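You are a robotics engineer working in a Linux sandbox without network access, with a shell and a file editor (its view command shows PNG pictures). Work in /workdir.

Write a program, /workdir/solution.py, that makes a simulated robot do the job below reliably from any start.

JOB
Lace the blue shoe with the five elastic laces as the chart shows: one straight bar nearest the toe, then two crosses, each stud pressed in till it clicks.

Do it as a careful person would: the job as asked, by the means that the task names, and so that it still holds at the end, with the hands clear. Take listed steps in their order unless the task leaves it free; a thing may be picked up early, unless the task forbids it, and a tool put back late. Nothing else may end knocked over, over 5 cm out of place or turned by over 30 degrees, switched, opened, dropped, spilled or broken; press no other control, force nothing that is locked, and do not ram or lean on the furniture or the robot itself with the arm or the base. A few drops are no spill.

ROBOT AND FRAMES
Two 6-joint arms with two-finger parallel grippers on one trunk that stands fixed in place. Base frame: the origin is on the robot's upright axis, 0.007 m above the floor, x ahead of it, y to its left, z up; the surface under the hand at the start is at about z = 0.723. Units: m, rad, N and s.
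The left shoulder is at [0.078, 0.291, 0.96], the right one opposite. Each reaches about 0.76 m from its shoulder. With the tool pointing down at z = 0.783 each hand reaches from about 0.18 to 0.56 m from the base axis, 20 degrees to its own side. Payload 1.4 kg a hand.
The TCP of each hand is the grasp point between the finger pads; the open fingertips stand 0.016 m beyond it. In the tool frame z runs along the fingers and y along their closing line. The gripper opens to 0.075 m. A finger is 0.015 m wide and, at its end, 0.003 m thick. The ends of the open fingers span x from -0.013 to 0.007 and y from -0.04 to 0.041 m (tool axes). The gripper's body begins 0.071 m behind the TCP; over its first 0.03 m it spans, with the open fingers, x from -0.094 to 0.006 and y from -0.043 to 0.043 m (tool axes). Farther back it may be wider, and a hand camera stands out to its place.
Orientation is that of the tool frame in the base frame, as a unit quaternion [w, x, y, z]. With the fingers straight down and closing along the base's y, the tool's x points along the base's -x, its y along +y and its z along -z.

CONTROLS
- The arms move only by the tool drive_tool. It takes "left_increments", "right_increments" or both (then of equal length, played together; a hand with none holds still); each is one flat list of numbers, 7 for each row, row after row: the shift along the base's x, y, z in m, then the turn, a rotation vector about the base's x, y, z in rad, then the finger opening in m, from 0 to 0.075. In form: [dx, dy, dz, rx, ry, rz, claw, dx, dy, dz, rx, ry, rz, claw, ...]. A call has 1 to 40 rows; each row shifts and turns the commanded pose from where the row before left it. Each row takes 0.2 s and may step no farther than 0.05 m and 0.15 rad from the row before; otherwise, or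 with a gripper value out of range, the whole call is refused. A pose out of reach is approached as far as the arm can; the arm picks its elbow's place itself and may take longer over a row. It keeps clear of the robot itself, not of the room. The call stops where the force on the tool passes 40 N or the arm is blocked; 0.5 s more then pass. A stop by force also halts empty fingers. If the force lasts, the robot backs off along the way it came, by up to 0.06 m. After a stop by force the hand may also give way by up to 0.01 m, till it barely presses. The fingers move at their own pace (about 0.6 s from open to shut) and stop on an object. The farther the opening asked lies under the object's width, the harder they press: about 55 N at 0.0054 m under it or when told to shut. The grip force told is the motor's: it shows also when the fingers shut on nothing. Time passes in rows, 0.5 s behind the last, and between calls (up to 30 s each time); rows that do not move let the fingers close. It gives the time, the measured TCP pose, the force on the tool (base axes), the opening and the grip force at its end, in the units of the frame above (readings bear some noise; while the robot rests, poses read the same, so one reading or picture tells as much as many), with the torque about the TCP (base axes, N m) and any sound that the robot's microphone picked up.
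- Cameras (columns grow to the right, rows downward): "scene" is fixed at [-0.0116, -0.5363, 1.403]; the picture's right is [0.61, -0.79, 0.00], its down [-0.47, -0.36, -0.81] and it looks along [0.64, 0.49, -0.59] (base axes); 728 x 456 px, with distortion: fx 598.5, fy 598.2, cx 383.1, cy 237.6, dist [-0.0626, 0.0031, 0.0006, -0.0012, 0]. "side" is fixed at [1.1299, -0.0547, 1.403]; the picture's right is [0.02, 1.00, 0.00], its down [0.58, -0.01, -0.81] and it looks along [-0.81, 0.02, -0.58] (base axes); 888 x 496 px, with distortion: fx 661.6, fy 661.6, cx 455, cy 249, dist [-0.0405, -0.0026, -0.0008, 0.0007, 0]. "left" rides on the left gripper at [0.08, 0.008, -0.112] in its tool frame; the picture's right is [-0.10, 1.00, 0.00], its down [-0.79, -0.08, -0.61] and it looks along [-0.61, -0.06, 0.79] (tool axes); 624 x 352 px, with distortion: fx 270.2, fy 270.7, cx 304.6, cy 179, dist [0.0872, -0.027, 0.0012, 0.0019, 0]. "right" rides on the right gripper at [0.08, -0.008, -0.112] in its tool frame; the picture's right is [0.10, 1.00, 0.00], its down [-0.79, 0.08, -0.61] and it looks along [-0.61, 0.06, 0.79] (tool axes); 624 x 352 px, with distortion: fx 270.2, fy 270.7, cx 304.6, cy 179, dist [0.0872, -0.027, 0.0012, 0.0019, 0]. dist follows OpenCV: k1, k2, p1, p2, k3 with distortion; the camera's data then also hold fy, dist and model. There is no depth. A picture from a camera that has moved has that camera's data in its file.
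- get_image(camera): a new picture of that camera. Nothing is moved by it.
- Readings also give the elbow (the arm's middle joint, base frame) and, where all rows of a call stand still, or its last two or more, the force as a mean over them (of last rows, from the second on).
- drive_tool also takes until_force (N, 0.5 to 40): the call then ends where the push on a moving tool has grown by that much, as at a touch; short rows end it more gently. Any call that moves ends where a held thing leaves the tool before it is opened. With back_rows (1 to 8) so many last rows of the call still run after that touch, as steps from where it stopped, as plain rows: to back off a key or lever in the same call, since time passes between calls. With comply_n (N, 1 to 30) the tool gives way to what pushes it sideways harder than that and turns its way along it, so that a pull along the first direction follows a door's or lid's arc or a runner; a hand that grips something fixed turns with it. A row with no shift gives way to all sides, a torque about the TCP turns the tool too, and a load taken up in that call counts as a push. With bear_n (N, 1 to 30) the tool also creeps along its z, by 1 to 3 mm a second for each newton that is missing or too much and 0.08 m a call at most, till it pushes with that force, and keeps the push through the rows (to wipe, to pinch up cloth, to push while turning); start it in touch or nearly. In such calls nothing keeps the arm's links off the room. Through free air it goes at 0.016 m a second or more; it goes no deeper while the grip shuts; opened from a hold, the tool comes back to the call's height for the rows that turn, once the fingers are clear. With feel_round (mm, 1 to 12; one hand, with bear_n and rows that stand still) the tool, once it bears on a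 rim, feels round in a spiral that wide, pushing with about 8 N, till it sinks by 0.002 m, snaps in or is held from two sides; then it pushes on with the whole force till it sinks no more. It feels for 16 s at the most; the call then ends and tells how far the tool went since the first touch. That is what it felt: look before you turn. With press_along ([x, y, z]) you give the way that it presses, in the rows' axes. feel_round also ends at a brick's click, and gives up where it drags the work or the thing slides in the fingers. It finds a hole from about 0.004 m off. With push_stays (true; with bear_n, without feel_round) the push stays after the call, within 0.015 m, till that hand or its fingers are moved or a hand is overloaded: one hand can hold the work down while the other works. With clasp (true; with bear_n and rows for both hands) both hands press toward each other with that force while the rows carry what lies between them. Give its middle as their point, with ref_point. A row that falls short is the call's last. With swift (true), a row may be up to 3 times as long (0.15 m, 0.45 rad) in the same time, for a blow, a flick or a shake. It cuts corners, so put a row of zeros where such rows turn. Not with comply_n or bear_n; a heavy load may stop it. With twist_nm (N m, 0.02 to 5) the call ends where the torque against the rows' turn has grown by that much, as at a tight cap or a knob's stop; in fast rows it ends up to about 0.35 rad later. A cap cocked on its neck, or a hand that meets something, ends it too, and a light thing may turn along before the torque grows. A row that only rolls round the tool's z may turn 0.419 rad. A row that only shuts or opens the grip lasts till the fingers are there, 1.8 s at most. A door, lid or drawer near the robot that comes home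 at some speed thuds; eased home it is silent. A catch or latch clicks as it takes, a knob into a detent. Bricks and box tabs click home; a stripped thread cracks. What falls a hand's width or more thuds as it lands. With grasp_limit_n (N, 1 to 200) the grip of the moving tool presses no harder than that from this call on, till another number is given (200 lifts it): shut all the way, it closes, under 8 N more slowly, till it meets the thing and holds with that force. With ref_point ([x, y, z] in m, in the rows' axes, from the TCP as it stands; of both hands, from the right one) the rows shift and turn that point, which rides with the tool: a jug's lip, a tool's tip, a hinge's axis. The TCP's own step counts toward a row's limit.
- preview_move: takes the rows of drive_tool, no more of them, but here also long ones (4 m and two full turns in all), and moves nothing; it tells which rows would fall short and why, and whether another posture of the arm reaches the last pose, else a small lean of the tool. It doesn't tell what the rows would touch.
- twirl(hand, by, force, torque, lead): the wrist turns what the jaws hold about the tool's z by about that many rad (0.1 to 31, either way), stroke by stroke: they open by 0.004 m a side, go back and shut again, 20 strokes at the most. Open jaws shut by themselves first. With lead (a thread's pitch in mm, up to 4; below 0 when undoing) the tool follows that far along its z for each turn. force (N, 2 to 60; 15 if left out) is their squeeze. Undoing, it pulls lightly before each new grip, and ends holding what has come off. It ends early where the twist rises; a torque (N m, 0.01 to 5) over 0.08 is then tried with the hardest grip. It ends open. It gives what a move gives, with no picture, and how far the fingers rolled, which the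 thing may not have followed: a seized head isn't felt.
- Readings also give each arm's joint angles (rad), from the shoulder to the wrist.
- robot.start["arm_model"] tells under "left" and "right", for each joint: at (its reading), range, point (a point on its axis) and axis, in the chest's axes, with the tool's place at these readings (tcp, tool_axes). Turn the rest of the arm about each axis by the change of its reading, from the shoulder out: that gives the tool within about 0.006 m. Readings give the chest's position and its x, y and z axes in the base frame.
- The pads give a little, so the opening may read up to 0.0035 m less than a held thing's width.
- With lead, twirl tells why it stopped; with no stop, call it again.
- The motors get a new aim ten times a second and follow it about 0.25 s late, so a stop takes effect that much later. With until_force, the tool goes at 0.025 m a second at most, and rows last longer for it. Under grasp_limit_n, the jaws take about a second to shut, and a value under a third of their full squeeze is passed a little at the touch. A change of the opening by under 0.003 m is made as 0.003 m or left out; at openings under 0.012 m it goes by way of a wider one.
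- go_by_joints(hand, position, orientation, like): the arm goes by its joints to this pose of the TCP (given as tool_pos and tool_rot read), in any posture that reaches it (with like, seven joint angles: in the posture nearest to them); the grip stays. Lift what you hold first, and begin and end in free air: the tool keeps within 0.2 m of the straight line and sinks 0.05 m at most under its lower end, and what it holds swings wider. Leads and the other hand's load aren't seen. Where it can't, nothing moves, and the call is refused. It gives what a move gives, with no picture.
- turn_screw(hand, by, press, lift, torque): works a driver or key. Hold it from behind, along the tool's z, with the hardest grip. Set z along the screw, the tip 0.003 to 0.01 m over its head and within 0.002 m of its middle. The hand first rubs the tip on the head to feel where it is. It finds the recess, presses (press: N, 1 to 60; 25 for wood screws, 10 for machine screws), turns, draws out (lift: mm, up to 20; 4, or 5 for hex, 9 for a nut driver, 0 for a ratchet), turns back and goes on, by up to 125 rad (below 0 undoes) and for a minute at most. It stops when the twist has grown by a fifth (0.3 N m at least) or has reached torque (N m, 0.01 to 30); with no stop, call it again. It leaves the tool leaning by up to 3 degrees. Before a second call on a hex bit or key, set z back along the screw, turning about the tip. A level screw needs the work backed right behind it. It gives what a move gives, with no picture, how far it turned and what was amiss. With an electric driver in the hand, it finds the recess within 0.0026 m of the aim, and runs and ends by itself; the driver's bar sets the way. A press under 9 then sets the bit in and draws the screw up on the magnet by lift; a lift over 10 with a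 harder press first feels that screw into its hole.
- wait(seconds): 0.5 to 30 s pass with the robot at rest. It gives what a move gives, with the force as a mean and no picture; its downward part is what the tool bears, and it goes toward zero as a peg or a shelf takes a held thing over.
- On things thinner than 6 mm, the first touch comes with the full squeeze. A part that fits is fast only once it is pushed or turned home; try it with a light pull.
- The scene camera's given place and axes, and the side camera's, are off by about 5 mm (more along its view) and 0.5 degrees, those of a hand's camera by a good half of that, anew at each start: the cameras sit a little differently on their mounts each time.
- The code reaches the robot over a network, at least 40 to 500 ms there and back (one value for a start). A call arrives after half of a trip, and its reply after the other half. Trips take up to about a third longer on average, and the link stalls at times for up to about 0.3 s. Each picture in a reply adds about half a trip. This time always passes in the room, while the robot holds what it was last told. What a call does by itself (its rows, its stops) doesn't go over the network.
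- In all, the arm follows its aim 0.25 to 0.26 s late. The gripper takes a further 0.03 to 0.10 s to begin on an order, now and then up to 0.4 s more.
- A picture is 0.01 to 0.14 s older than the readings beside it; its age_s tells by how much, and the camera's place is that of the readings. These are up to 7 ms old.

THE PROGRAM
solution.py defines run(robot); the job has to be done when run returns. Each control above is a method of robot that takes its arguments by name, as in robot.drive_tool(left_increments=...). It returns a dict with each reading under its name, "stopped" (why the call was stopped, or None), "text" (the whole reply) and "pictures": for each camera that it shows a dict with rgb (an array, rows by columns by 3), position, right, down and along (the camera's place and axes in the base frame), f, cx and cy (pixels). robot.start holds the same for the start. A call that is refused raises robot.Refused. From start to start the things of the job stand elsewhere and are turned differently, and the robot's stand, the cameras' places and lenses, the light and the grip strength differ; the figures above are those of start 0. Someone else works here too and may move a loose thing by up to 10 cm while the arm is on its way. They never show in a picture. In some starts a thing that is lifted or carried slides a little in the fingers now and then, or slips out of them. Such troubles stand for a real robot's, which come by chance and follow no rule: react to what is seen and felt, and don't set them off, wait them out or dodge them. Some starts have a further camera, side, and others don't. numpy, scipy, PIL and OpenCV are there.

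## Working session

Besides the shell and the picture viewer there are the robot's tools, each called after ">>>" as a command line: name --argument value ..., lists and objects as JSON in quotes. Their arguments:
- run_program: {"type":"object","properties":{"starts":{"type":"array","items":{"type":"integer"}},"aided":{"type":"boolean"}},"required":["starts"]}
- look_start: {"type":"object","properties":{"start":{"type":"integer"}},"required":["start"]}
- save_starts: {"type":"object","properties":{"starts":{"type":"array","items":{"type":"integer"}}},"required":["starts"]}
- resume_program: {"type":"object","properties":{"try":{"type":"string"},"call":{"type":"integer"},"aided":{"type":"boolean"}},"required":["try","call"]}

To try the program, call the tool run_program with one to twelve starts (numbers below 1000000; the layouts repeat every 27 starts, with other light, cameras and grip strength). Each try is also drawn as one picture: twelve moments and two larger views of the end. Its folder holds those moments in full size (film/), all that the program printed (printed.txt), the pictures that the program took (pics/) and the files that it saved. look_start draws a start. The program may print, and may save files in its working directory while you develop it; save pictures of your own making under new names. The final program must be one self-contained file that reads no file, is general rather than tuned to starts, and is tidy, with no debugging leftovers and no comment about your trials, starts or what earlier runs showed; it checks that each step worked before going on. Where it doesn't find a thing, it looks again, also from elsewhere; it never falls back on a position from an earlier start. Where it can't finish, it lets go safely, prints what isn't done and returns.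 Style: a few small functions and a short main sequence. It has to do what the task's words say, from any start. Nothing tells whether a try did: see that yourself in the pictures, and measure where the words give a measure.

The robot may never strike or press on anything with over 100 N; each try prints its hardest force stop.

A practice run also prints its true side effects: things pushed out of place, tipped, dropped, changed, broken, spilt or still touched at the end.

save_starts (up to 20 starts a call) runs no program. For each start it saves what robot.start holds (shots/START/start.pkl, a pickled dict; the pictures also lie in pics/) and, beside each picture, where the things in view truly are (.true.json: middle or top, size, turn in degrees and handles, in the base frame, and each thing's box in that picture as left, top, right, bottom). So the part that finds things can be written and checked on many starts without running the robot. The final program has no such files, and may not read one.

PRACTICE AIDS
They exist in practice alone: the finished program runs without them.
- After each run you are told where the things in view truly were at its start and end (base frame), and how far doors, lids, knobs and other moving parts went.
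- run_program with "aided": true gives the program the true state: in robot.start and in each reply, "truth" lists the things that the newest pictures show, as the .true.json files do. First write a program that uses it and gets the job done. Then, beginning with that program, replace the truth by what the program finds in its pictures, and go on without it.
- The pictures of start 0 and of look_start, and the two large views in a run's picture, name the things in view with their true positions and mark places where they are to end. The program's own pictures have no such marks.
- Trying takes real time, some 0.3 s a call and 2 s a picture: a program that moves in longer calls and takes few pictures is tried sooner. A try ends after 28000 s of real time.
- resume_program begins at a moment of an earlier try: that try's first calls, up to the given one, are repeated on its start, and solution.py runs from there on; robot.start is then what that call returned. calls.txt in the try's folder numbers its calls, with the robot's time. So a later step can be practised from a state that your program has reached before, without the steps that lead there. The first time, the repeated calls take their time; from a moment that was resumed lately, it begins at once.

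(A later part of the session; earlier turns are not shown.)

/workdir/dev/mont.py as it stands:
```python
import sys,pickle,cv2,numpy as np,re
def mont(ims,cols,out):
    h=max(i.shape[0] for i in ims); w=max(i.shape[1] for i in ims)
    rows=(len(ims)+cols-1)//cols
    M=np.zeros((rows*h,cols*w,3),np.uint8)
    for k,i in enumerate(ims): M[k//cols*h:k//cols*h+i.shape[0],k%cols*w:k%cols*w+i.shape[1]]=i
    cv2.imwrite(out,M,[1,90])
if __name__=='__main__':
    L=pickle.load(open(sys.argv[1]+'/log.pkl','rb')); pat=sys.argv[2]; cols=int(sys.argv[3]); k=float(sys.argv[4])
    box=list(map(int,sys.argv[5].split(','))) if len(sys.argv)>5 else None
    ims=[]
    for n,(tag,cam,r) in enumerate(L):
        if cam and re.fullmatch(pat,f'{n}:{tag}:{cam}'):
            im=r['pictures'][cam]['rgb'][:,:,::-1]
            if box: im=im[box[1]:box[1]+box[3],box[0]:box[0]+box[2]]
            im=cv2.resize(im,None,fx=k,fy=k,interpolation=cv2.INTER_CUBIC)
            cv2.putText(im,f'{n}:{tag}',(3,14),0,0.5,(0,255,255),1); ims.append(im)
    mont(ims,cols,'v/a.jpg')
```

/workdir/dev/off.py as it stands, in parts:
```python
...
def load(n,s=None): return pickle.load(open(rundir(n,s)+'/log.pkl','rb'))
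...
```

```bash
cd /workdir && cat src/h_skills.py src/i_main.py dev/hooks.py dev/mk.sh dev/o.sh dev/show.py dev/st.py dev/ed.py
```

```text
# ---------------------------------------------------------------- taking studs

def check_held(arm, view=None):
    """Make sure that the stud is between the fingers, and measure how it sits there."""
    if not 7.5 * MM < arm.width < 12 * MM:
        raise Trouble(f"the {arm.side} hand holds no stud")
    view = (view or arm.look()).at(arm.mount)
    across = np.cross(LEFT, SIGHT)
    tries = Pose(arm.held.p * [1, 0, 1] + np.arange(-6, 6, 0.2)[:, None] * MM * across,
                 axes(arm.held.z * [1, 0, 1], arm.held.x))
    scores = stud_score(tries, [Patch(view, arm.held.p, 0.022)],
                        lambda points: (abs(points[..., 1]) < 4.2 * MM) * (np.arange(54) < 48))
    seen = tries[scores.argmax()]
    note_draw(view, seen)
    note("held", seen.p * 1e3, seen.z, scores.max(), "moved", (seen.p - arm.held.p) @ across * 1e3)
    note_held(arm, seen)
    arm.held = seen


def close_on(job, arm, stud, grasp, sunk=0):
    """Bring the fingers round a stud, correct the aim by looking on the way, and grip it."""
    arm.claw = OPENING
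    back = way_back(job, arm, stud @ grasp.inverse(), sunk)
    travel(job, arm, stud @ grasp.inverse() + 0.035 * back, sunk=sunk)
    for far in (0.011, 0, 0, 0):
        arm.settle(stud @ grasp.inverse() + far * back, 0.9 * MM + far / 4, 2)
        view = arm.look()
        seen, score = fit_stud([view], stud, 1.2 * MM, 0.02)
        note_draw(view, seen)
        note("close_on", (seen.p - stud.p) @ view.pose.R * 1e3, seen.z @ stud.R, score)
        if score < 0.5:
            raise Trouble("the stud is not where it was")
        sight = unit(seen.p - view.pose.p)
        stud = seen + 0.8 * sight * dot(stud.p - seen.p, sight)
        if norm((arm.pose.inverse() @ stud).p - grasp.p) < 1.3 * MM:
            break
    arm.held = arm.pose.inverse() @ stud
    note("grasp", grasp.p * 1e3, grasp.z, grasp.x)
    arm.grip()
    check_held(arm)


def take_from_holder(job, arm):
    """Lift the lace nearest to the arm out of the holder by one of its studs."""
    studs = job.stock + [k + 5 for k in job.stock]
    view = holder_view(job, arm, 0.6)
    found = find_heads(view, job.holder, studs, 22)
    job.holder = slid(job.holder, fit(lambda x: view.project(slid(job.holder, x)(HOLDER_STUDS.p[list(found)]))
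                                      - list(found.values()), [0.02, 0.02, 0.001, 0.2]))
    number = min(studs, key=lambda k: norm(job.holder(HOLDER_STUDS.p[k]) - arm.base))
    stud = job.holder @ HOLDER_STUDS[number]
    job.stock.remove(number % 5)
    tools = stud @ GRASPS.inverse()
    cost = strain(job, arm, tools, OPENING, MM) + 3 * norm(tools.z - unit(0.7 * stud.x - UP)) ** 2
    close_on(job, arm, stud, GRASPS[best_of(cost, "at the holder")], MM)
    arm.move(arm.pose + 0.015 * UP, 0.006)
    arm.move(arm.pose + (0.06 * UP + 0.005 * stud.x), 0.012)
    arm.move(arm.pose + (0.05 * UP - 0.08 * stud.x))


def hold_out(job, giver, dangling, tool):
    """Hold the lace so that its free stud dangles in this pose, clear of the other hand at `tool`."""
    bends = np.vstack([circle(bend, 24) for bend in (0.1, 0.6, 1.1, 1.5)])
    places = dangling.p - 0.01 * np.cross(UP, bends) + UP * (LACE_LENGTH - 0.004 * norm(bends)[:, None] ** 2)
    tools = Pose(places, turn(bends) @ axes(dangling.z * [1, 1, 0], -UP)) @ giver.held.inverse()
    cost = strain(job, giver, tools, 0.03, other=tool) + 0.5 * (1 + tools.z @ tool.z) + 0.5 * abs(bends @ dangling.z)
    travel(job, giver, tools[best_of(cost, "to hold the lace out")])


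def find_dangling(job, arm, dangling, tool):
    """The pose of the dangling stud, from two views on either side of the hand's way to it."""
    arm.claw, views = 0.05, []
    for side in (-1, 1):
        steps = side * np.linspace(0, 0.05, 6)[:, None] * unit(np.cross(UP, tool.R @ SIGHT))
        tools = tool + (steps - 0.05 * tool.z)
        travel(job, arm, tools[best_of(strain(job, arm, tools, arm.claw) - 25 * norm(steps), "to look")])
        views.append(arm.look())
    near = spot(views, dangling.p + grid(*[np.arange(-0.036, 0.036, 0.0015)] * 3))
    studs = [fit_stud([view], Pose(near, dangling.R), 2 * MM, [0.07, 0.04, 0.03])[0] for view in views]
    places = np.array([stud.p for stud in studs])
    note_draw(views[0], studs[0])
    note_draw(views[1], studs[1])
    note("dangling", (places - dangling.p).ravel() * 1e3, studs[0].z, studs[1].z)
    return Pose(meeting(places, unit(places - [view.pose.p for view in views])), axes(studs[0].z + studs[1].z, UP))


def hand_over(job, giver, costs):
    """Hold a lace out by one stud, and let the other hand take the stud that dangles."""
    taker = job.other(giver)
    dangling = Pose([0.45, 0.2 * taker.sign, job.holder.p[2] + 0.155], axes([0.1, taker.sign, -0.1], UP))
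    tools = dangling @ GRASPS.inverse()
    tool = tools[best_of(costs + strain(job, taker, tools, OPENING, other=Pose()), "to take the lace over")]
    hold_out(job, giver, dangling, tool)
    check_held(giver)
    stud = find_dangling(job, taker, dangling, tool)
    note("dangling", (stud.p - dangling.p) * 1e3)
    note_truth(stud.p, 0.08)
    tools = stud @ GRASPS.inverse()
    cost = costs + strain(job, taker, tools, OPENING) + 0.2 * norm(rotvec(tools.R @ tool.R.T)) ** 2
    close_on(job, taker, stud, GRASPS[best_of(cost, "to take the lace over")])
    giver.release(0.03)
    park(job, giver)


def take_from_shoe(job, first, costs):
    """Pick up the stud that hangs from the one seated in the eyelet `first`."""
    arm, side = job.right, -np.sign(EYELETS.p[first, 1])
    places = job.shoe(EYELETS.p[first] + grid(*[np.arange(-0.07, 0.07, 0.0015)] * 3))
    places = places[(abs(job.ground(places) - 0.006) < 0.005) & (norm(places - job.shoe(EYELETS.p[first])) < 0.07)]
    places = places[cKDTree(job.heads()).query(places)[0] > 5 * MM]
    target = job.shoe(EYELETS.p[first] * [1, -1.6, 1] - [0.025, 0, 0.01])
    arm.claw = 0.06
    views = [peek(job, arm, target, job.shoe.R @ unit([ahead, -side * inward, -1]), 0.035)
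             for ahead, inward in [(0.4, 0.2), (0.5, 1.6), (2, 0.8)]]
    stud, score = find_stud(views, spot(views, places))
    local = job.shoe.inverse() @ stud
    note("loose", local.p * 1e3, local.z, local.x, score)
    note_draw(views[0], stud)
    note_draw(views[1], stud)
    note_draw(views[2], stud)
    note_stud(stud)
    sunk = -job.ground(stud(np.r_[HEAD_POINTS, [PEG_TIP]])).min()
    cost = costs + strain(job, arm, stud @ GRASPS.inverse(), OPENING, sunk)
    close_on(job, arm, stud, GRASPS[best_of(cost, "to pick up the stud")], sunk)


# ---------------------------------------------------------------- pressing studs in

def pressing(arm, tools, forces):
    """Joint commands that make the held stud's tip push with these forces in these tool poses."""
    q = arm.solve(tools)[0]
    loads = np.c_[forces, np.cross(tools.R @ arm.held(PEG_TIP), forces)]
    return q + loads @ arm.jacobian(q[0] + arm.offset) / STIFFNESS


def press_in(arm, stud):
    """Press the held stud home from this pose, rocking it if need be; tells whether it clicked."""
    lag = arm.lag.copy()
    arm.move(stud @ arm.held.inverse())
    arm.lag = lag
    ramp = np.linspace(3, 30, 12)
    stages = [(np.zeros((12, 3)), ramp)] + [(circle(lean, 12) @ stud.R.T, np.full(12, 30)) for lean in (0.12, 0.22)]
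    for leans, forces in stages:
        tools = Pose(stud(PEG_TIP), turn(leans) @ stud.R) @ Pose(-PEG_TIP) @ arm.held.inverse()
        usable = arm.solve(tools)[1] > 0.02
        arm.drive(pressing(arm, tools[usable], forces[usable, None] * stud.z))
        note("pressed", stud.inverse()((arm.pose @ arm.held)(PEG_TIP)) * 1e3 - PEG_TIP * 1e3)
        clicked = "snap" in arm.heard or "click" in arm.heard
        if clicked:
            break
    arm.drive(np.linspace(arm.command, arm.q, 6)[1:])
    return clicked


def seat(job, eyelet, partner):
    """Press the stud that the right hand holds into an eyelet, and let go of it."""
    arm = job.right
    studs, _ = seats(job, eyelet, partner)
    stud = studs[best_of(seating_costs(job, eyelet, partner, arm.held[None]), "at the eyelet")]
    tool = stud @ arm.held.inverse()
    if partner not in job.seated:
        across = unit(job.shoe.R @ (EYELETS.p[partner] * LEFT))
        travel(job, arm, tool + (0.11 * UP + 0.05 * across))
        arm.move(tool + (0.04 * UP + 0.05 * across), 0.015)
    travel(job, arm, tool + -0.014 * stud.z, 0.008, 2 * MM)
    view = arm.look()
    check_held(arm, view)
    note("eyelets", {e: (p - view.project(job.shoe(EYELETS.p[e]))).round(1).tolist() for e, p in find_eyelets(view, job.shoe, set(range(10)) - set(job.seated), 10).items()})
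    stud = studs[best_of(seating_costs(job, eyelet, partner, arm.held[None]) + norm(studs.x - stud.x), "at the eyelet")]
    arm.settle(stud @ arm.held.inverse() + -0.008 * stud.z, 1.5 * MM)
    if not press_in(arm, stud + -0.004 * stud.z):
        arm.move(arm.pose + -0.014 * stud.z, 0.006)
        raise Trouble("the stud did not click")
    note_truth(arm.pose(arm.held.p), 0.025)
    arm.release(15 * MM)
    arm.move(arm.pose + 0.025 * way_back(job, arm, arm.pose), 0.006)
    job.seated.append(eyelet)


# ---------------------------------------------------------------- the job

LACING = [(0, 5), (2, 6), (7, 1), (4, 8), (9, 3)]


def lace(job, first, second):
    if first not in job.seated:
        if job.right.held is None:
            take_from_holder(job, job.left)
            hand_over(job, job.left, seating_costs(job, first, second, GRASPS).min(1) + GRASP_COSTS)
            note_state(job)
        seat(job, first, second)
        note_state(job)
    if second not in job.seated:
        if job.right.held is None:
            take_from_shoe(job, first, seating_costs(job, second, first, GRASPS).min(1) + GRASP_COSTS)
            note_state(job)
        seat(job, second, first)
        park(job, job.right)
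        note_state(job)


def run(robot):
    job = Job(robot)
    note_resume(job)
    if job.shoe is None:
        find_work(job)
        survey_holder(job)
        park(job, job.left)
        survey_shoe(job)
        park(job, job.right)
        note_state(job)
    for first, second in LACING:
        lace(job, first, second)


# ================================================================ development hooks
import pickle, sys, time, contextlib, traceback
np.set_printoptions(precision=2, suppress=True, linewidth=220)
LOG = []; MOV = []; STATE = {}; OUT = [sys.stdout]; CALLS = [0]; TRUTH = [None]
def note(*a):
    print(*[round(float(x), 3) if isinstance(x, (float, np.floating)) else x for x in a], file=OUT[0], flush=True)
def note_move(arm):
    r = arm.reply
    extra = [l for l in r['text'].split('\n') if not l.startswith(('left_', 'right_', 'chest', 'time')) and 'joints allow' not in l]
    if r.get('truth'): TRUTH[0] = r['truth']
    note(f"  [{CALLS[0]}] {arm.side[0]} t={r['time']} lag", ((arm.command - arm.q) * 1e3).round().astype(int), 'F', r[arm.side + '_force'], 'w', arm.width, r[arm.side + '_gripper_force'], r['stopped'] or '', extra or '')
    MOV.append(dict(call=CALLS[0], side=arm.side, q=arm.q, command=arm.command, t=r['time'], lag=arm.lag.copy(), f=r[arm.side + '_force'], tq=r[arm.side + '_ft_torque']))
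def note_view(arm, view):
    LOG[-1].update(tag=sys._getframe(2).f_code.co_name + '<' + sys._getframe(3).f_code.co_name, q=arm.q, tool=(arm.pose.p, arm.pose.R), mount=(arm.mount.p, arm.mount.R), width=arm.width)
    view.index = len(LOG) - 1
def note_draw(view, stud):
    if hasattr(view, 'index') and LOG: LOG[view.index].setdefault('draw', []).append((view.pose.p, view.pose.R, stud.p, stud.R))
def note_state(job):
    STATE[CALLS[0]] = dump_state(job); note('STATE', CALLS[0])
def enc(v):
    if isinstance(v, Pose): return ('Pose', v.p, v.R)
    if isinstance(v, Arm): return ('Arm', {k: enc(x) for k, x in vars(v).items() if k in ('offset', 'stand', 'hand', 'lag', 'mount', 'claw', 'command', 'held', 'q', 'glimpses')})
    return copy.deepcopy(v)
def dump_state(job): return {k: enc(v) for k, v in vars(job).items() if k != 'robot'}
def load_state(job, st):
    for k, v in st.items():
        if isinstance(v, tuple) and len(v) and isinstance(v[0], str) and v[0] == 'Arm': load_state(getattr(job, k), v[1])
        else: setattr(job, k, Pose(v[1], v[2]) if isinstance(v, tuple) and len(v) and isinstance(v[0], str) and v[0] == 'Pose' else v)
def note_truth(near, radius=0.03):
    for t in TRUTH[0] or []:
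        if 'stud' in t['name'] and norm(np.subtract(t['centre'], near)) < radius: note('   TRUE', t['centre'], 'yaw', t['yaw'], 'tilt', t['tilt'])
class Spy:
    def __init__(s, robot): s._r = robot; s.start = robot.start; s.Refused = robot.Refused; TRUTH[0] = robot.start.get('truth')
    def __getattr__(s, name):
        def call(**kw):
            CALLS[0] += 1; r = getattr(s._r, name)(**kw)
            if r.get('truth'): TRUTH[0] = r['truth']
            if name == 'get_image':
                p = dict(r['pictures'][kw['camera']]); p['rgb'] = cv2.imencode('.png', p['rgb'], [cv2.IMWRITE_PNG_COMPRESSION, 1])[1]
                LOG.append(dict(call=CALLS[0], cam=kw['camera'], pic=p, truth=r.get('truth'), tag=''))
            return r
        return call
_run = run
def run(robot):
    OUT[0] = open('out.txt', 'w')
    try: _run(Spy(robot))
    except Exception: note(traceback.format_exc()); print(traceback.format_exc()[-150:])
    finally: pickle.dump(dict(log=LOG, mov=MOV, state=STATE), open('log.pkl', 'wb'))
def note_resume(job):
    if 'SAVED' in globals():
        load_state(job, SAVED)
        if 'right_tool_pos' in job.robot.start: job.left.read(job.robot.start); job.right.read(job.robot.start)
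def true_stud(near):
    S = [t for t in TRUTH[0] or [] if 'stud' in t['name'] and norm(np.subtract(t['centre'], near)) < 0.02]
    return min(S, key=lambda t: norm(np.subtract(t['centre'], near))) if S else None
def note_stud(stud, frame=None):
    t = true_stud(stud.p)
    if t: note('   ERR true-believed', (t['centre'] - stud(3 * MM * UP)) @ (frame or stud).R * 1e3, 'tilt', t['tilt'], 'vs', round(np.arccos(-stud.z[2]) / DEG))
def note_held(arm, held): note_stud(arm.pose @ held, arm.pose)
#!/bin/bash
cd /workdir; cat src/*.py "$@" dev/hooks.py > solution.py; python -c "import ast;ast.parse(open('solution.py').read())"
#!/bin/bash
# o.sh run[:start] [tail]
r=$(printf %03d ${1%%:*}); s=''; [[ $1 == *:* ]] && s=start${1##*:}
grep -vE "^    [^ ]|^  File|^Traceback|^     |^  \[.*  $|^survey|^settle|^   best (for the|to look).* 0\.[0-9]+$" /workdir/runs/${r}_*$s/out.txt | cut -c1-${3:-190} | tail -${2:-60}
# usage: show.py run[:start] idxpattern mode(full|crop|edge|zoom) cols
exec(open('/workdir/dev/off.py').read())
a=sys.argv[1].split(':'); D=load(a[0],a[1] if len(a)>1 else None); mode=sys.argv[3]; cols=int(sys.argv[4])
def want(n,e):
    p=sys.argv[2]
    if re.fullmatch(r'[\d,-]+',p):
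        for part in p.split(','):
            lo,_,hi=part.partition('-')
            if int(lo)<=e['call']<=int(hi or lo): return True
        return False
    return re.search(p,e['tag']+':'+e['cam'])
ims=[]
for n,e in enumerate(D['log']):
    if not want(n,e): continue
    v=viewof(e); out=[]
    if mode in('full','zoom','half'):
        k=2 if mode=='zoom' else 1
        im=cv2.resize(v.rgb,None,fx=k,fy=k,interpolation=cv2.INTER_CUBIC).clip(0,255).astype(np.uint8)[:,:,::-1].copy()
        for p,R,sp,sR in e.get('draw',[]):
            pts,w=stud_outline(Pose(sp,sR),p)
            for px in v.at(Pose(p,R)).project(pts.reshape(-1,3))[w.ravel()>0.1]: cv2.circle(im,tuple(((px+0.5)*k).astype(int)),0,(0,255,0),-1)
        if mode=='zoom': im=im[100:500,400:840].copy()
        if mode=='half': im=cv2.resize(im,None,fx=0.6,fy=0.6,interpolation=cv2.INTER_AREA)
        out=[im]
    else:
        for p,R,sp,sR in e.get('draw',[]):
            if sp.ndim==1: out.append(drawstud(v.at(Pose(p,R)),[Pose(sp,sR)],edges=mode=='edge'))
    for im in out: cv2.putText(im,f"{e['call']}:{e['tag'][:26]}",(3,14),0,0.45,(0,255,255),1); ims.append(im)
mont(ims,cols,sys.argv[5] if len(sys.argv)>5 else 'v/a.jpg'); print(len(ims))
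# usage: st.py run[:start] call  -> prints python defining SAVED
import sys,pickle,glob,base64
a=sys.argv[1].split(':'); d=glob.glob(f'/workdir/runs/{int(a[0]):03d}_*'+(f'start{a[1]}' if len(a)>1 else ''))[0]
st=pickle.load(open(d+'/log.pkl','rb'))['state'][int(sys.argv[2])]
print("import base64,pickle\nSAVED=pickle.loads(base64.b64decode(%r))"%base64.b64encode(pickle.dumps(st)))
import re
def sub(f,a,b):
    f='/workdir/src/'+f; s=open(f).read(); assert s.count(a)==1,(f,a,s.count(a)); open(f,'w').write(s.replace(a,b))
def func(f,name,new):
    f='/workdir/src/'+f; s=open(f).read()
    if not s.endswith('\n\n\n'): s=s.rstrip('\n')+'\n\n\n'
    m=re.search(r'^def %s\(.*?\n\n\n'%name,s,re.S|re.M); assert m,name
    open(f,'w').write(s[:m.start()]+(new.strip('\n')+'\n\n\n' if new.strip() else '')+s[m.end():])
def meth(f,name,new):
    f='/workdir/src/'+f; s=open(f).read()
    m=re.search(r'^    def %s\(.*?\n\n(?=    def |    @|\n)'%name,s,re.S|re.M); assert m,name
    open(f,'w').write(s[:m.start()]+(new.strip('\n')+'\n\n' if new.strip() else '')+s[m.end():])
```

```bash
cd /workdir && dev/o.sh 27:1 95 170
```

```text
   TRUE [0.454, 0.204, 0.902] yaw -2.0 tilt 96
   best to take the lace over 0.236
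close_on [ 0.06 -0.61  1.67] [ 0.02 -0.03  1.  ] 0.735
close_on [-0.29 -0.23  1.86] [0.02 0.02 1.  ] 0.718
close_on [-0.19 -0.6   3.2 ] [0.01 0.01 1.  ] 0.716
close_on [ 0.45 -0.1   1.96] [0.01 0.01 1.  ] 0.706
grasp [ 0.69  0.   12.47] [0.09 0.   1.  ] [-1.    0.    0.09]
held [-0.7   0.   12.76] [ 0.08 -0.    1.  ] 0.324 moved -0.2
   ERR true-believed [-0.98  1.13 -1.87] tilt 96 vs 94
  [77] l t=182.8 lag [-13 -37 -17   9 -20 -18] F [0.0, -0.9, 0.2] w 0.03 0.1  ["left hand out of reach, approached as far as the arm can: row 1 (row 1: the arm can't take
STATE 79
   best at the eyelet 0.107
held [-0.7   0.   12.76] [ 0.08 -0.    1.  ] 0.388 moved 0.0
   ERR true-believed [-0.42 -1.71 -0.06] tilt 27 vs 26
eyelets {1: [-0.3, 0.2], 4: [-1.0, -0.4], 2: [-0.8, 0.0], 3: [-1.1, -0.5]}
   best at the eyelet 0.107
  [87] r t=210.2 lag [ 21  88  41  16 -68  -3] F [-5.6, -2.1, 18.9] w 0.01 57.8  ['heard: snap']
pressed [ 0.01 -0.62  4.73]
   TRUE [0.455, -0.347, 0.822] yaw -6.0 tilt 28
STATE 91
spot 0.623
find_stud [([0.9, 0.4, -0.0], 0.96), ([0.9, 0.4, -0.0], 0.96), ([0.9, 0.4, 0.0], 0.96), ([0.5, -0.8, -0.4], 0.66), ([0.5, -0.7, -0.5], 0.64)]
loose [-23.87  28.58   8.06] [ 0.86  0.51 -0.04] [ 0.49 -0.81  0.31] 0.961
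   ERR true-believed [1.66 0.76 0.76] tilt 90 vs 88
   best to pick up the stud 1.763
close_on [-1.11 -0.82  1.42] [0.02 0.01 1.  ] 0.811
close_on [-0.38 -0.43  1.46] [-0.   -0.01  1.  ] 0.574
grasp [ 0.89  0.   16.16] [-0.57  0.    0.82] [-0. -1. -0.]
held [ 0.75 -0.   17.19] [-0.58  0.    0.82] 0.222 moved 0.4
   ERR true-believed [-0.83  0.13 -0.06] tilt 89 vs 88
STATE 104
   best at the eyelet 0.184
held [ 0.75 -0.   17.19] [-0.58  0.    0.82] 0.362 moved 0.0
   ERR true-believed [-2.24  1.07 -0.59] tilt 30 vs 27
eyelets {1: [-0.8, -0.5], 6: [0.1, -0.7]}
   best at the eyelet 0.184
  [111] r t=267.0 lag [ -24   97    8 -412  101    1] F [-12.6, 4.9, 21.0] w 0.01 58.0  ['heard: snap']
pressed [-0.02 -3.15  7.69]
   TRUE [0.46, -0.302, 0.822] yaw 156.0 tilt 26
STATE 116
   best at the holder 0.239
close_on [ 0.26 -0.65 -0.28] [0.03 0.01 1.  ] 0.881
close_on [-0.07  0.33  0.16] [ 0.03 -0.    1.  ] 0.861
grasp [ 0.43  0.   15.19] [0.57 0.   0.82] [-0.82  0.    0.57]
held [ 0.67  0.   14.83] [0.55 0.   0.83] 0.322 moved 0.0
   ERR true-believed [1.29 4.7  2.85] tilt 0 vs 4
   best to take the lace over 0.102
   best to hold the lace out 0.515
held [ 0.84  0.   14.93] [0.55 0.   0.83] 0.419 moved 0.2
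   ERR true-believed [0.94 3.15 1.33] tilt 9 vs 8
   best to look -1.181
   best to look -1.231
spot 0.452
dangling [ 4.67  3.83 -0.29  4.47  0.57 -1.75] [ 0.08  1.   -0.01] [ 0.07  1.   -0.07]
dangling [ 4.35  0.4  -1.66]
   TRUE [0.453, 0.217, 0.958] yaw 180.0 tilt 9
   TRUE [0.454, 0.204, 0.905] yaw -3.0 tilt 96
   best to take the lace over 0.186
close_on [ 0.05 -0.93  2.04] [ 0.02 -0.01  1.  ] 0.817
close_on [-0.06 -0.47  2.53] [0.02 0.   1.  ] 0.814
grasp [ 0.69  0.   12.47] [0.09 0.   1.  ] [-0.86  0.5   0.08]
held [ 0.86  0.   12.77] [0.07 0.   1.  ] 0.273 moved -0.2
   ERR true-believed [-1.82  1.15  0.46] tilt 94 vs 90
STATE 145
   best at the eyelet 0.054
held [ 0.69  0.   12.67] [0.07 0.   1.  ] 0.378 moved -0.2
   ERR true-believed [-1.21 -2.14  0.83] tilt 38 vs 34
eyelets {1: [-1.3, 0.7], 3: [-1.5, -0.0], 2: [-1.2, 0.1], 4: [-1.2, -0.0]}
   best at the eyelet 0.058
  [154] r t=357.3 lag [ 46  91  40  12 -82   3] F [-8.6, -5.7, 19.1] w 0.01 58.2  ['heard: snap']
pressed [ 0.19 -0.83  4.72]
   TRUE [0.486, -0.35, 0.838] yaw 10.0 tilt 38
STATE 158
spot 0.622
find_stud [([0.4, -0.2, -0.9], 0.85), ([0.4, -0.3, -0.9], 0.82), ([-0.4, 0.2, 0.9], 0.82), ([-0.4, 0.2, 0.9], 0.82), ([-0.4, 0.2, 0.9], 0.81)]
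loose [ 6.37 22.95 17.7 ] [ 0.45 -0.19 -0.87] [-0.47 -0.88 -0.05] 0.853
   ERR true-believed [-1.22 -1.57 -0.91] tilt 28 vs 29
   best to pick up the stud 0.221
close_on [0.58 0.51 0.41] [0.02 0.01 1.  ] 1.063
close_on [ 0.21 -0.41  0.52] [-0.01  0.    1.  ] 1.029
close_on [-0.34  0.15  0.44] [0.01 0.   1.  ] 1.08
grasp [ 1.   0.  15.7] [0. 0. 1.] [-0.26 -0.97  0.  ]
held [ 1.3  0.  15.4] [-0. -0.  1.] 0.455 moved 0.2
   ERR true-believed [-0.89  1.69 -1.1 ] tilt 29 vs 28
STATE 176
   best at the eyelet 0.017
held [ 1.3  0.  15.4] [-0. -0.  1.] 0.433 moved 0.0
   ERR true-believed [ 0.17  0.39 -0.7 ] tilt 27 vs 28
eyelets {}
   best at the eyelet 0.017
pressed [-5.18 14.08  6.06]
pressed [-5.25 14.1   6.47]
pressed [-5.43 15.07  6.6 ]
<run_path>.Trouble: the stud did not click
```

```bash
cd /workdir && dev/o.sh 27:2 18 200; echo; dev/o.sh 27:6 18 200; cat dev/off.py
```

```text
held [ 1.62  0.   13.44] [ 0.07 -0.    1.  ] 0.33 moved 0.2
   ERR true-believed [-1.99 -1.51 -1.48] tilt 27 vs 27
eyelets {4: [-0.7, -2.6], 0: [-1.0, -1.9], 3: [-1.2, -2.6], 2: [-1.1, -2.2], 1: [-1.1, -2.1]}
   best at the eyelet 0.062
  [85] r t=217.3 lag [-16  77  39  -5 -77   0] F [-8.0, 0.0, 18.5] w 0.01 51.6  ['heard: snap']
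pressed [-0.58 -1.34  5.63]
   TRUE [0.43, -0.203, 0.832] yaw -15.0 tilt 27
STATE 89
spot 0.58
find_stud [([1.0, 0.2, -0.1], 0.95), ([1.0, 0.2, -0.1], 0.94), ([1.0, 0.3, -0.0], 0.93), ([-0.2, -0.8, -0.6], 0.77), ([0.4, -0.7, -0.7], 0.77)]
loose [-23.84  27.82   7.52] [ 0.87  0.48 -0.07] [ 0.48 -0.84  0.24] 0.946
   ERR true-believed [ 0.87 -0.96 -0.59] tilt 90 vs 86
   best to pick up the stud 1.156
close_on [ 0.42 -1.59  0.89] [-0.   -0.02  1.  ] 0.775
close_on [-0.14 -0.82  2.66] [-0.01 -0.03  1.  ] 0.556
close_on [0.67 0.04 2.8 ] [-0.   -0.02  1.  ] 0.439
<run_path>.Trouble: the stud is not where it was


   best at the eyelet 0.201
held [ 0.56  0.   12.07] [0.16 0.   0.99] 0.423 moved 0.0
   ERR true-believed [ 0.22 -0.38  1.01] tilt 29 vs 26
eyelets {1: [-2.2, 1.6], 2: [-2.0, 1.9], 3: [-2.0, 1.1], 4: [-1.9, 1.3]}
   best at the eyelet 0.201
  [86] r t=213.6 lag [ 29 119  51  18 -37  -6] F [-8.1, -3.3, 22.6] w 0.01 52.3  ['heard: snap']
pressed [ 0.72 -0.48  4.69]
   TRUE [0.516, -0.342, 0.83] yaw 3.0 tilt 30
STATE 90
spot 0.59
find_stud [([0.9, 0.5, -0.0], 0.98), ([0.8, 0.5, -0.0], 0.98), ([0.8, 0.6, -0.0], 0.89), ([0.0, -0.8, -0.5], 0.72), ([0.5, -0.6, -0.6], 0.71)]
loose [-23.01  27.73   7.72] [ 0.88  0.47 -0.03] [ 0.45 -0.83  0.33] 0.98
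   ERR true-believed [0.81 1.02 0.79] tilt 91 vs 88
   best to pick up the stud 1.837
close_on [-1.08 -1.7   2.52] [-0.01 -0.02  1.  ] 0.553
close_on [ 0.27 -0.61  3.18] [-0.02 -0.03  1.  ] 0.361
<run_path>.Trouble: the stud is not where it was

import sys,json,glob,re
sys.path.insert(0,'/workdir/dev')
def run(r): pass
for _f in sorted(glob.glob('/workdir/src/*.py')): exec(compile(open(_f).read(),_f,'exec'))
exec(open('/workdir/dev/hooks.py').read())
from mont import mont
def start(s): return pickle.load(open(f'/workdir/shots/{s}/start.pkl','rb'))
class Fake:
    def __init__(s,n): s.start=start(n)
def rundir(n,s=None): return glob.glob(f'/workdir/runs/{int(n):03d}_*'+(f'start{s}' if s is not None else ''))[0]
def load(n,s=None): return pickle.load(open(rundir(n,s)+'/log.pkl','rb'))
ARMS={k:Arm(Fake(0),k) for k in('left','right')}
def viewof(e):
    p=dict(e['pic']); p['rgb']=cv2.imdecode(p['rgb'],1); v=View(p)
    if 'q' in e: v.q=e['q']; v.tool=Pose(*e['tool']) if 'tool' in e else Pose(*e.get('lean',()))@ARMS[e['cam']].forward(e['q']+e['offset'])@Pose(e.get('shift',np.zeros(3))); v.pose=v.tool@Pose(*e['mount']); v.width=e['width']
    return v
def drawstud(view,studs,reach=0.022,k=6,edges=False,at=None):
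    at=studs[0].p if at is None else at
    half=int(reach/view.pixel_size(at)); c=view.project(at).round()-half; k=300/(2*half+1) if k is None or k==6 else k
    im=cv2.resize(cv2.getRectSubPix(view.rgb,(2*half+1,)*2,tuple(c+half)),None,fx=k,fy=k,interpolation=cv2.INTER_CUBIC).clip(0,255).astype(np.uint8)[:,:,::-1].copy()
    if edges:
        P=Patch(view,at,(half-0.5)*view.pixel_size(at)); m=cv2.resize(P.to_edge,im.shape[:2])<P.size*0.22; im[m]=(255,255,255)
    for s,col in zip(studs,[(0,255,0),(255,0,255),(255,255,0)]):
        pts,w=stud_outline(s,view.pose.p)
        for p,ww in zip((view.project(pts)-c+0.5)*k-0.5,w):
            if ww>0.1: cv2.circle(im,tuple((p*8).astype(int)),10,col,-1,cv2.LINE_AA,3)
    return im
```

```bash
cd /workdir && python dev/show.py 27:1 90-190 half 4 v/a.jpg; python dev/show.py 27:2 90-110 zoom 3 v/b.jpg; ls runs/027_start1; ls runs/027_start1/film; grep -A25 "STATE 176" runs/027_start1/out.txt | cut -c1-200
```

```text
26
6
calls.txt
film
film.png
log.pkl
out.txt
pics
printed.txt
solution.py
00_0s.png
01_38s.png
02_65s.png
03_86s.png
04_111s.png
05_133s.png
06_173s.png
07_207s.png
08_259s.png
09_309s.png
10_363s.png
11_428s.png
STATE 176
   best at the eyelet 0.017
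   best for the right hand to get there 0.714
  [177] r t=405.7 lag [ 11  24  13 -92  21 -17] F [-2.7, 0.2, 4.8] w 0.01 57.8  
held [ 1.3  0.  15.4] [-0. -0.  1.] 0.433 moved 0.0
   ERR true-believed [ 0.17  0.39 -0.7 ] tilt 27 vs 28
eyelets {}
   best at the eyelet 0.017
  [179] r t=408.0 lag [-14  23 -19 -83 -13 -10] F [-4.1, 0.9, 0.4] w 0.01 58.6  
settle [13.72 -0.66 -3.13] [ 2.56 -0.5   1.01 58.85 -3.12 -6.7 ]
  [180] r t=410.0 lag [-12  10 -19 -61  29  13] F [-6.1, 0.5, -0.1] w 0.01 57.9  
settle [11.89  1.4   1.86] [ 0.02 12.65  0.51 35.38 -8.54  4.87]
  [181] r t=411.8 lag [-12 -43 -19 -62  33 -18] F [-3.6, 1.8, -5.0] w 0.01 58.1  
settle [12.18  1.24  2.16] [-0.62 13.57  0.53 35.43 -9.09  3.41]
  [182] r t=413.6 lag [-10 -42 -20 -60  36 -19] F [0.8, 1.5, -4.4] w 0.01 58.1  
settle [10.22  0.48  0.75] [-1.6   7.51  0.91 33.33 -8.8   3.33]
  [183] r t=415.2 lag [-12  13 -21 -58  35 -22] F [-6.7, 1.0, -0.2] w 0.01 58.3  
  [184] r t=418.2 lag [ -35   81   29 -130   15   -5] F [-8.9, 6.7, 18.5] w 0.01 58.0  
pressed [-5.18 14.08  6.06]
  [185] r t=421.2 lag [-22  71  60 -92  50 -27] F [-5.9, 5.6, 21.2] w 0.01 58.7  
pressed [-5.25 14.1   6.47]
  [186] r t=424.2 lag [-13  74  58 -30  80 -29] F [-5.5, 2.8, 21.0] w 0.01 57.9  
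pressed [-5.43 15.07  6.6 ]
  [187] r t=425.8 lag [-2  7 -3  4  1 -2] F [-4.2, 0.9, 1.8] w 0.01 57.7  
  [188] r t=427.8 lag [ 17 -50  13  25  11  21] F [8.9, -1.8, -6.7] w 0.01 57.9  
Traceback (most recent call last):
```

View /workdir/v/a.jpg

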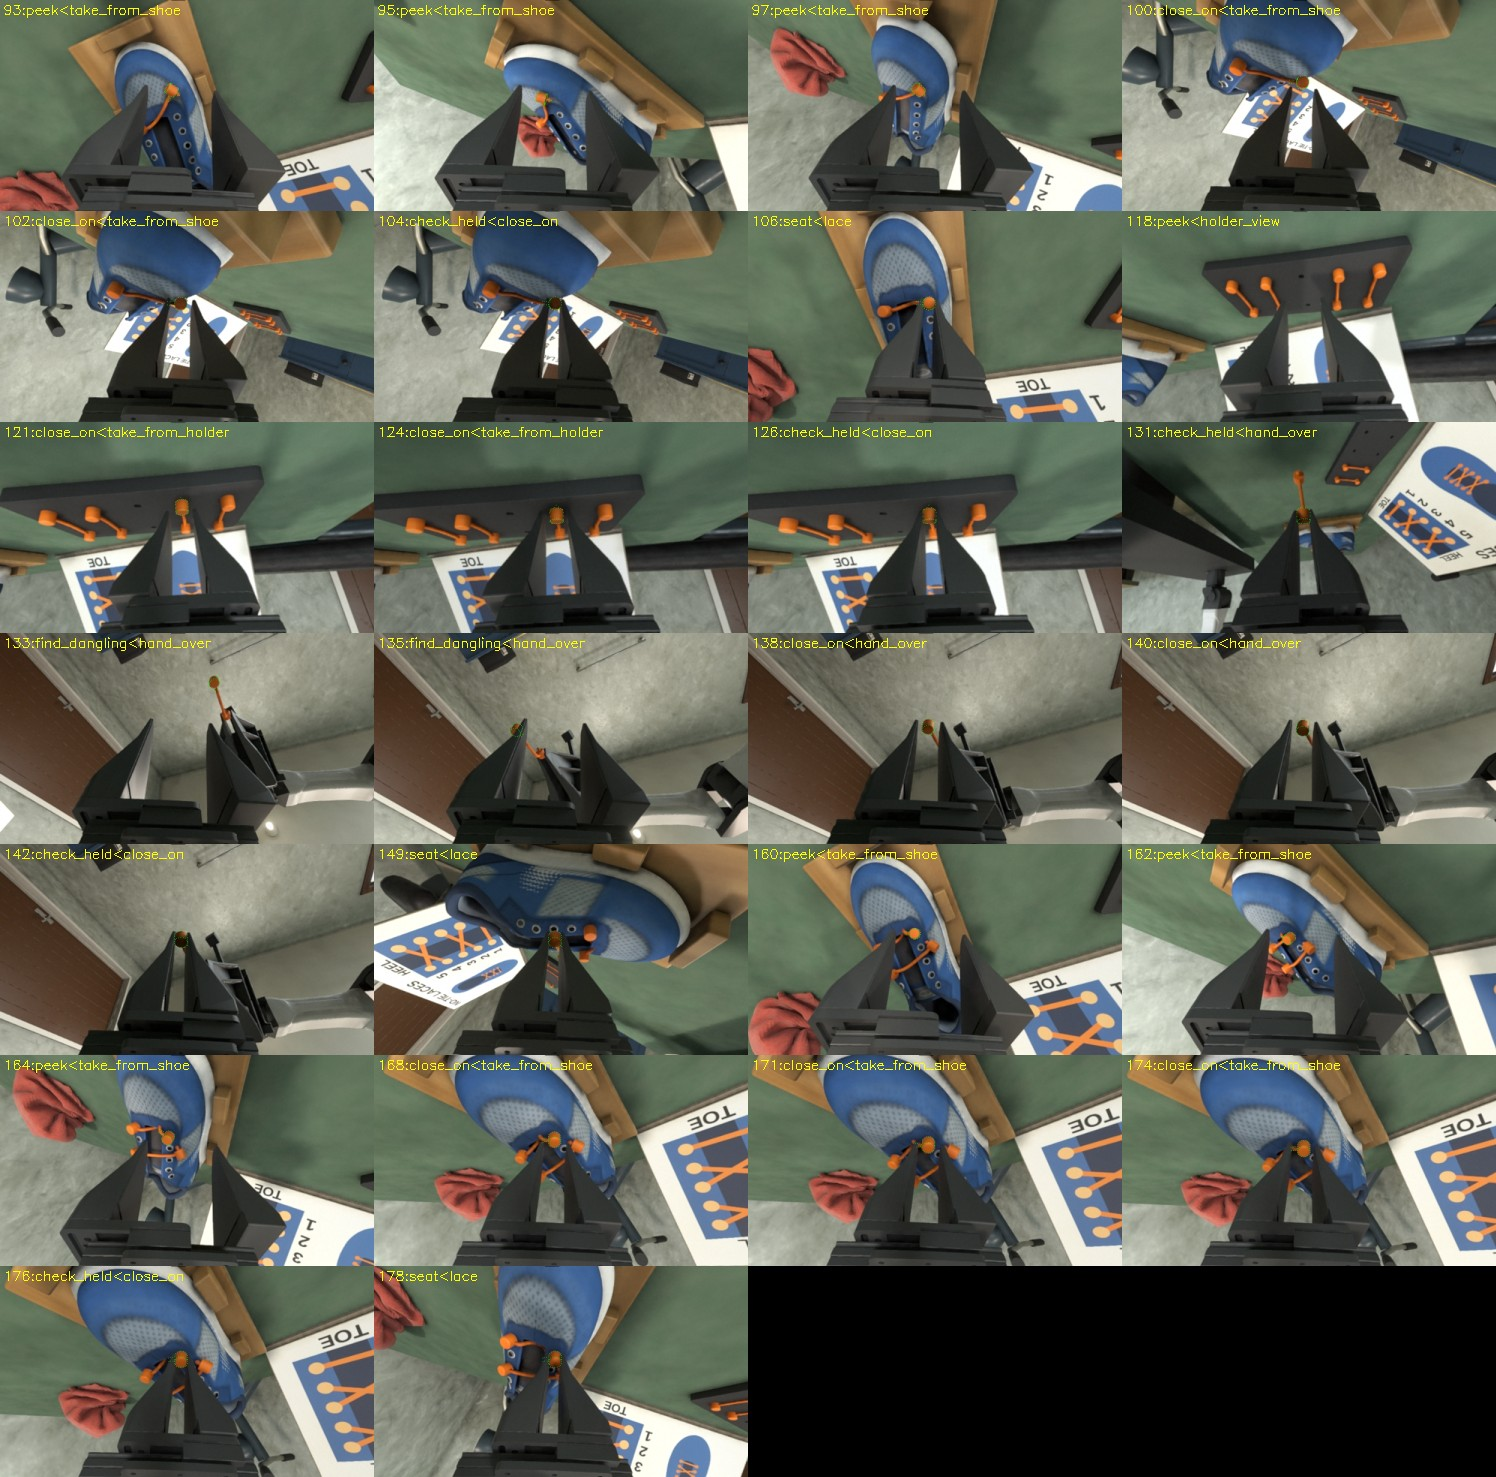

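View /workdir/v/b.jpg

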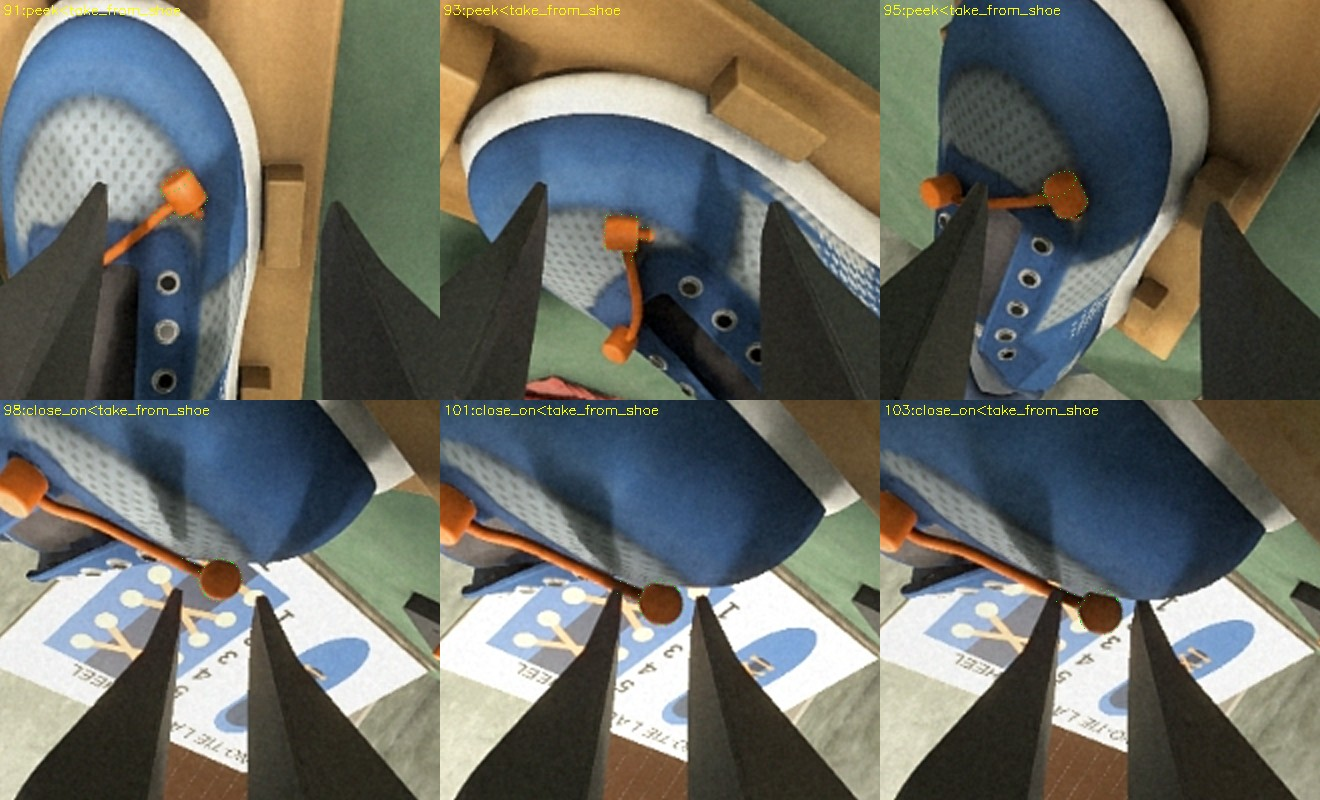

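```bash
cd /workdir && nproc; python - <<'E'
import json,glob
f=sorted(glob.glob('shots/1/pics/*scene*.true.json'))[0]
d=json.load(open(f))
for t in (d if isinstance(d,list) else d.get('things',d)):
    if 'stud' in str(t.get('name')) and '1' not in t['name']: continue
    print({k:v for k,v in t.items() if k not in('box',)})
E
cat runs/027_start1/printed.txt | head -30; python dev/show.py 27:2 90-110 edge 6 v/b.jpg; python dev/show.py 27:1 160,162,164,178 zoom 4 v/a.jpg
```

```text
2
{'name': 'orange elastic lace', 'centre': [0.642, 0.134, 0.744], 'corners': [[0.667, 0.124, 0.744], [0.617, 0.144, 0.744], [0.617, 0.144, 0.744], [0.667, 0.124, 0.744]], 'top_z': 0.744}
{'name': 'orange elastic lace', 'centre': [0.626, 0.095, 0.744], 'corners': [[0.652, 0.085, 0.744], [0.601, 0.106, 0.744], [0.601, 0.106, 0.744], [0.652, 0.085, 0.744]], 'top_z': 0.744}
{'name': 'orange elastic lace', 'centre': [0.61, 0.056, 0.744], 'corners': [[0.636, 0.046, 0.744], [0.585, 0.067, 0.744], [0.585, 0.067, 0.744], [0.636, 0.046, 0.744]], 'top_z': 0.744}
{'name': 'orange elastic lace', 'centre': [0.594, 0.017, 0.744], 'corners': [[0.62, 0.007, 0.744], [0.569, 0.028, 0.744], [0.569, 0.028, 0.744], [0.62, 0.007, 0.744]], 'top_z': 0.744}
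{'name': 'orange elastic lace', 'centre': [0.579, -0.021, 0.744], 'corners': [[0.604, -0.032, 0.744], [0.553, -0.011, 0.744], [0.553, -0.011, 0.744], [0.604, -0.032, 0.744]], 'top_z': 0.744}
{'name': 'blue shoe tongue', 'centre': [0.504, -0.329, 0.828], 'moves': 'turns', 'axis': [-0.09, -1.0, 0.0], 'pivot': [0.45, -0.324, 0.806], 'now': -6.5, 'shut_open': [-43.0, 0.0]}
~^^^^^^^^^^^^^^^^^^^^
  File "solution.py", line 1132, in seat
    raise Trouble("the stud did not click")
<run_path>.Trouble: the stud did not click

6
4
```

View /workdir/v/b.jpg

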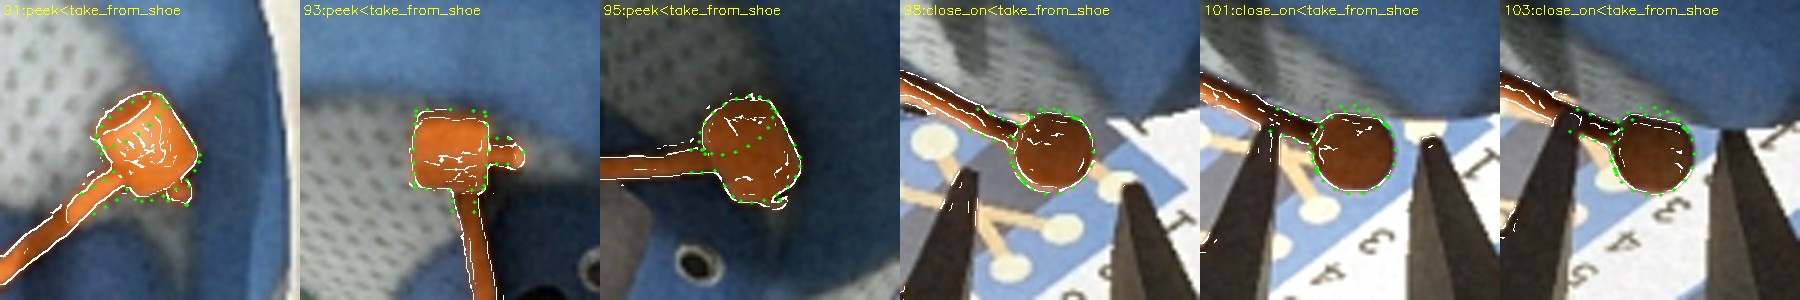

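View /workdir/v/a.jpg

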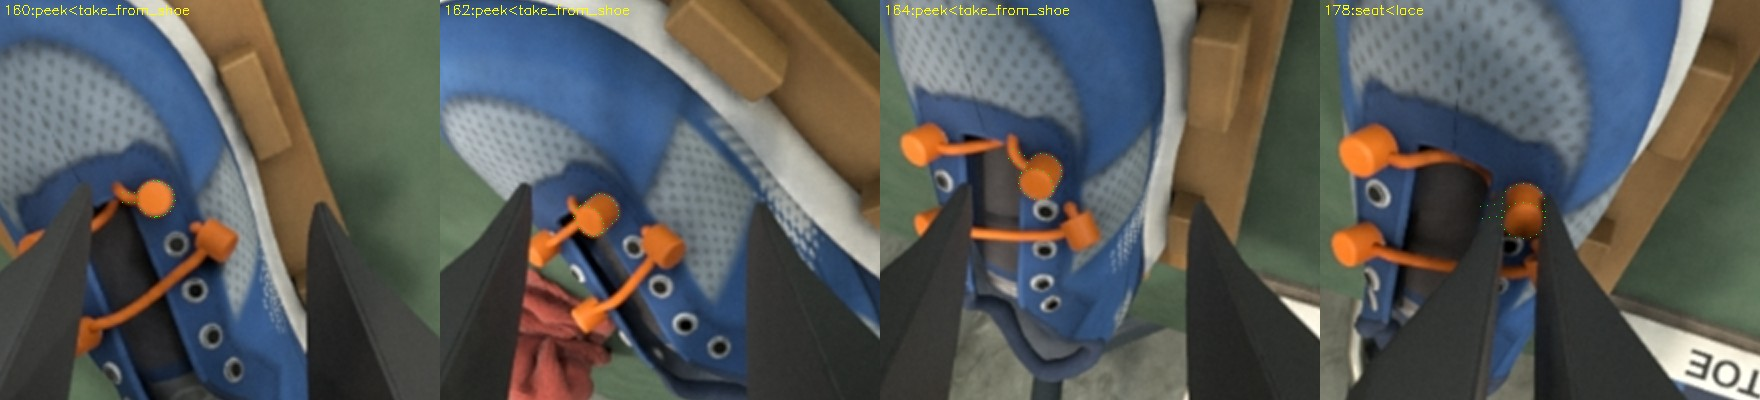

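```bash
cd /workdir && python - <<'E'
import json,glob,collections
c=collections.Counter(); ex={}
for f in glob.glob('shots/*/pics/*.true.json'):
    d=json.load(open(f))
    for t in (d if isinstance(d,list) else d.get('things',d)):
        c[t['name']]+=1; ex[t['name']]=t
for k in c: print(c[k],{a:b for a,b in ex[k].items() if a not in ('box','corners')})
E
ls runs | wc -l; du -sh runs; cat runs/027_start1/calls.txt | sed -n '1,3p;185,190p' | cut -c1-200; df -h /workdir | tail -1
```

```text
540 {'name': 'orange elastic lace', 'centre': [0.579, -0.021, 0.744], 'top_z': 0.744}
1080 {'name': 'lace stud', 'centre': [0.607, -0.033, 0.744], 'size': [0.012, 0.012, 0.016], 'yaw': 68.0, 'tilt': 0, 'foot_top_z': [0.735, 0.752]}
84 {'name': 'blue shoe tongue', 'centre': [0.504, -0.329, 0.828], 'moves': 'turns', 'axis': [-0.09, -1.0, 0.0], 'pivot': [0.45, -0.324, 0.806], 'now': -6.5, 'shut_open': [-43.0, 0.0]}
24 {'name': 'lace holder', 'centre': [0.531, 0.217, 0.73], 'size': [0.22, 0.11, 0.014], 'yaw': -79.0, 'tilt': 0, 'foot_top_z': [0.723, 0.737]}
33
788M	runs
1 21.4 s drive_tool
2 25.4 s drive_tool
3 29.7 s drive_tool
185 421.2 s drive_tool
186 424.2 s drive_tool
187 425.8 s drive_tool
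188 427.8 s drive_tool
/dev/vda        252G  2.3G   79G   3% /
```

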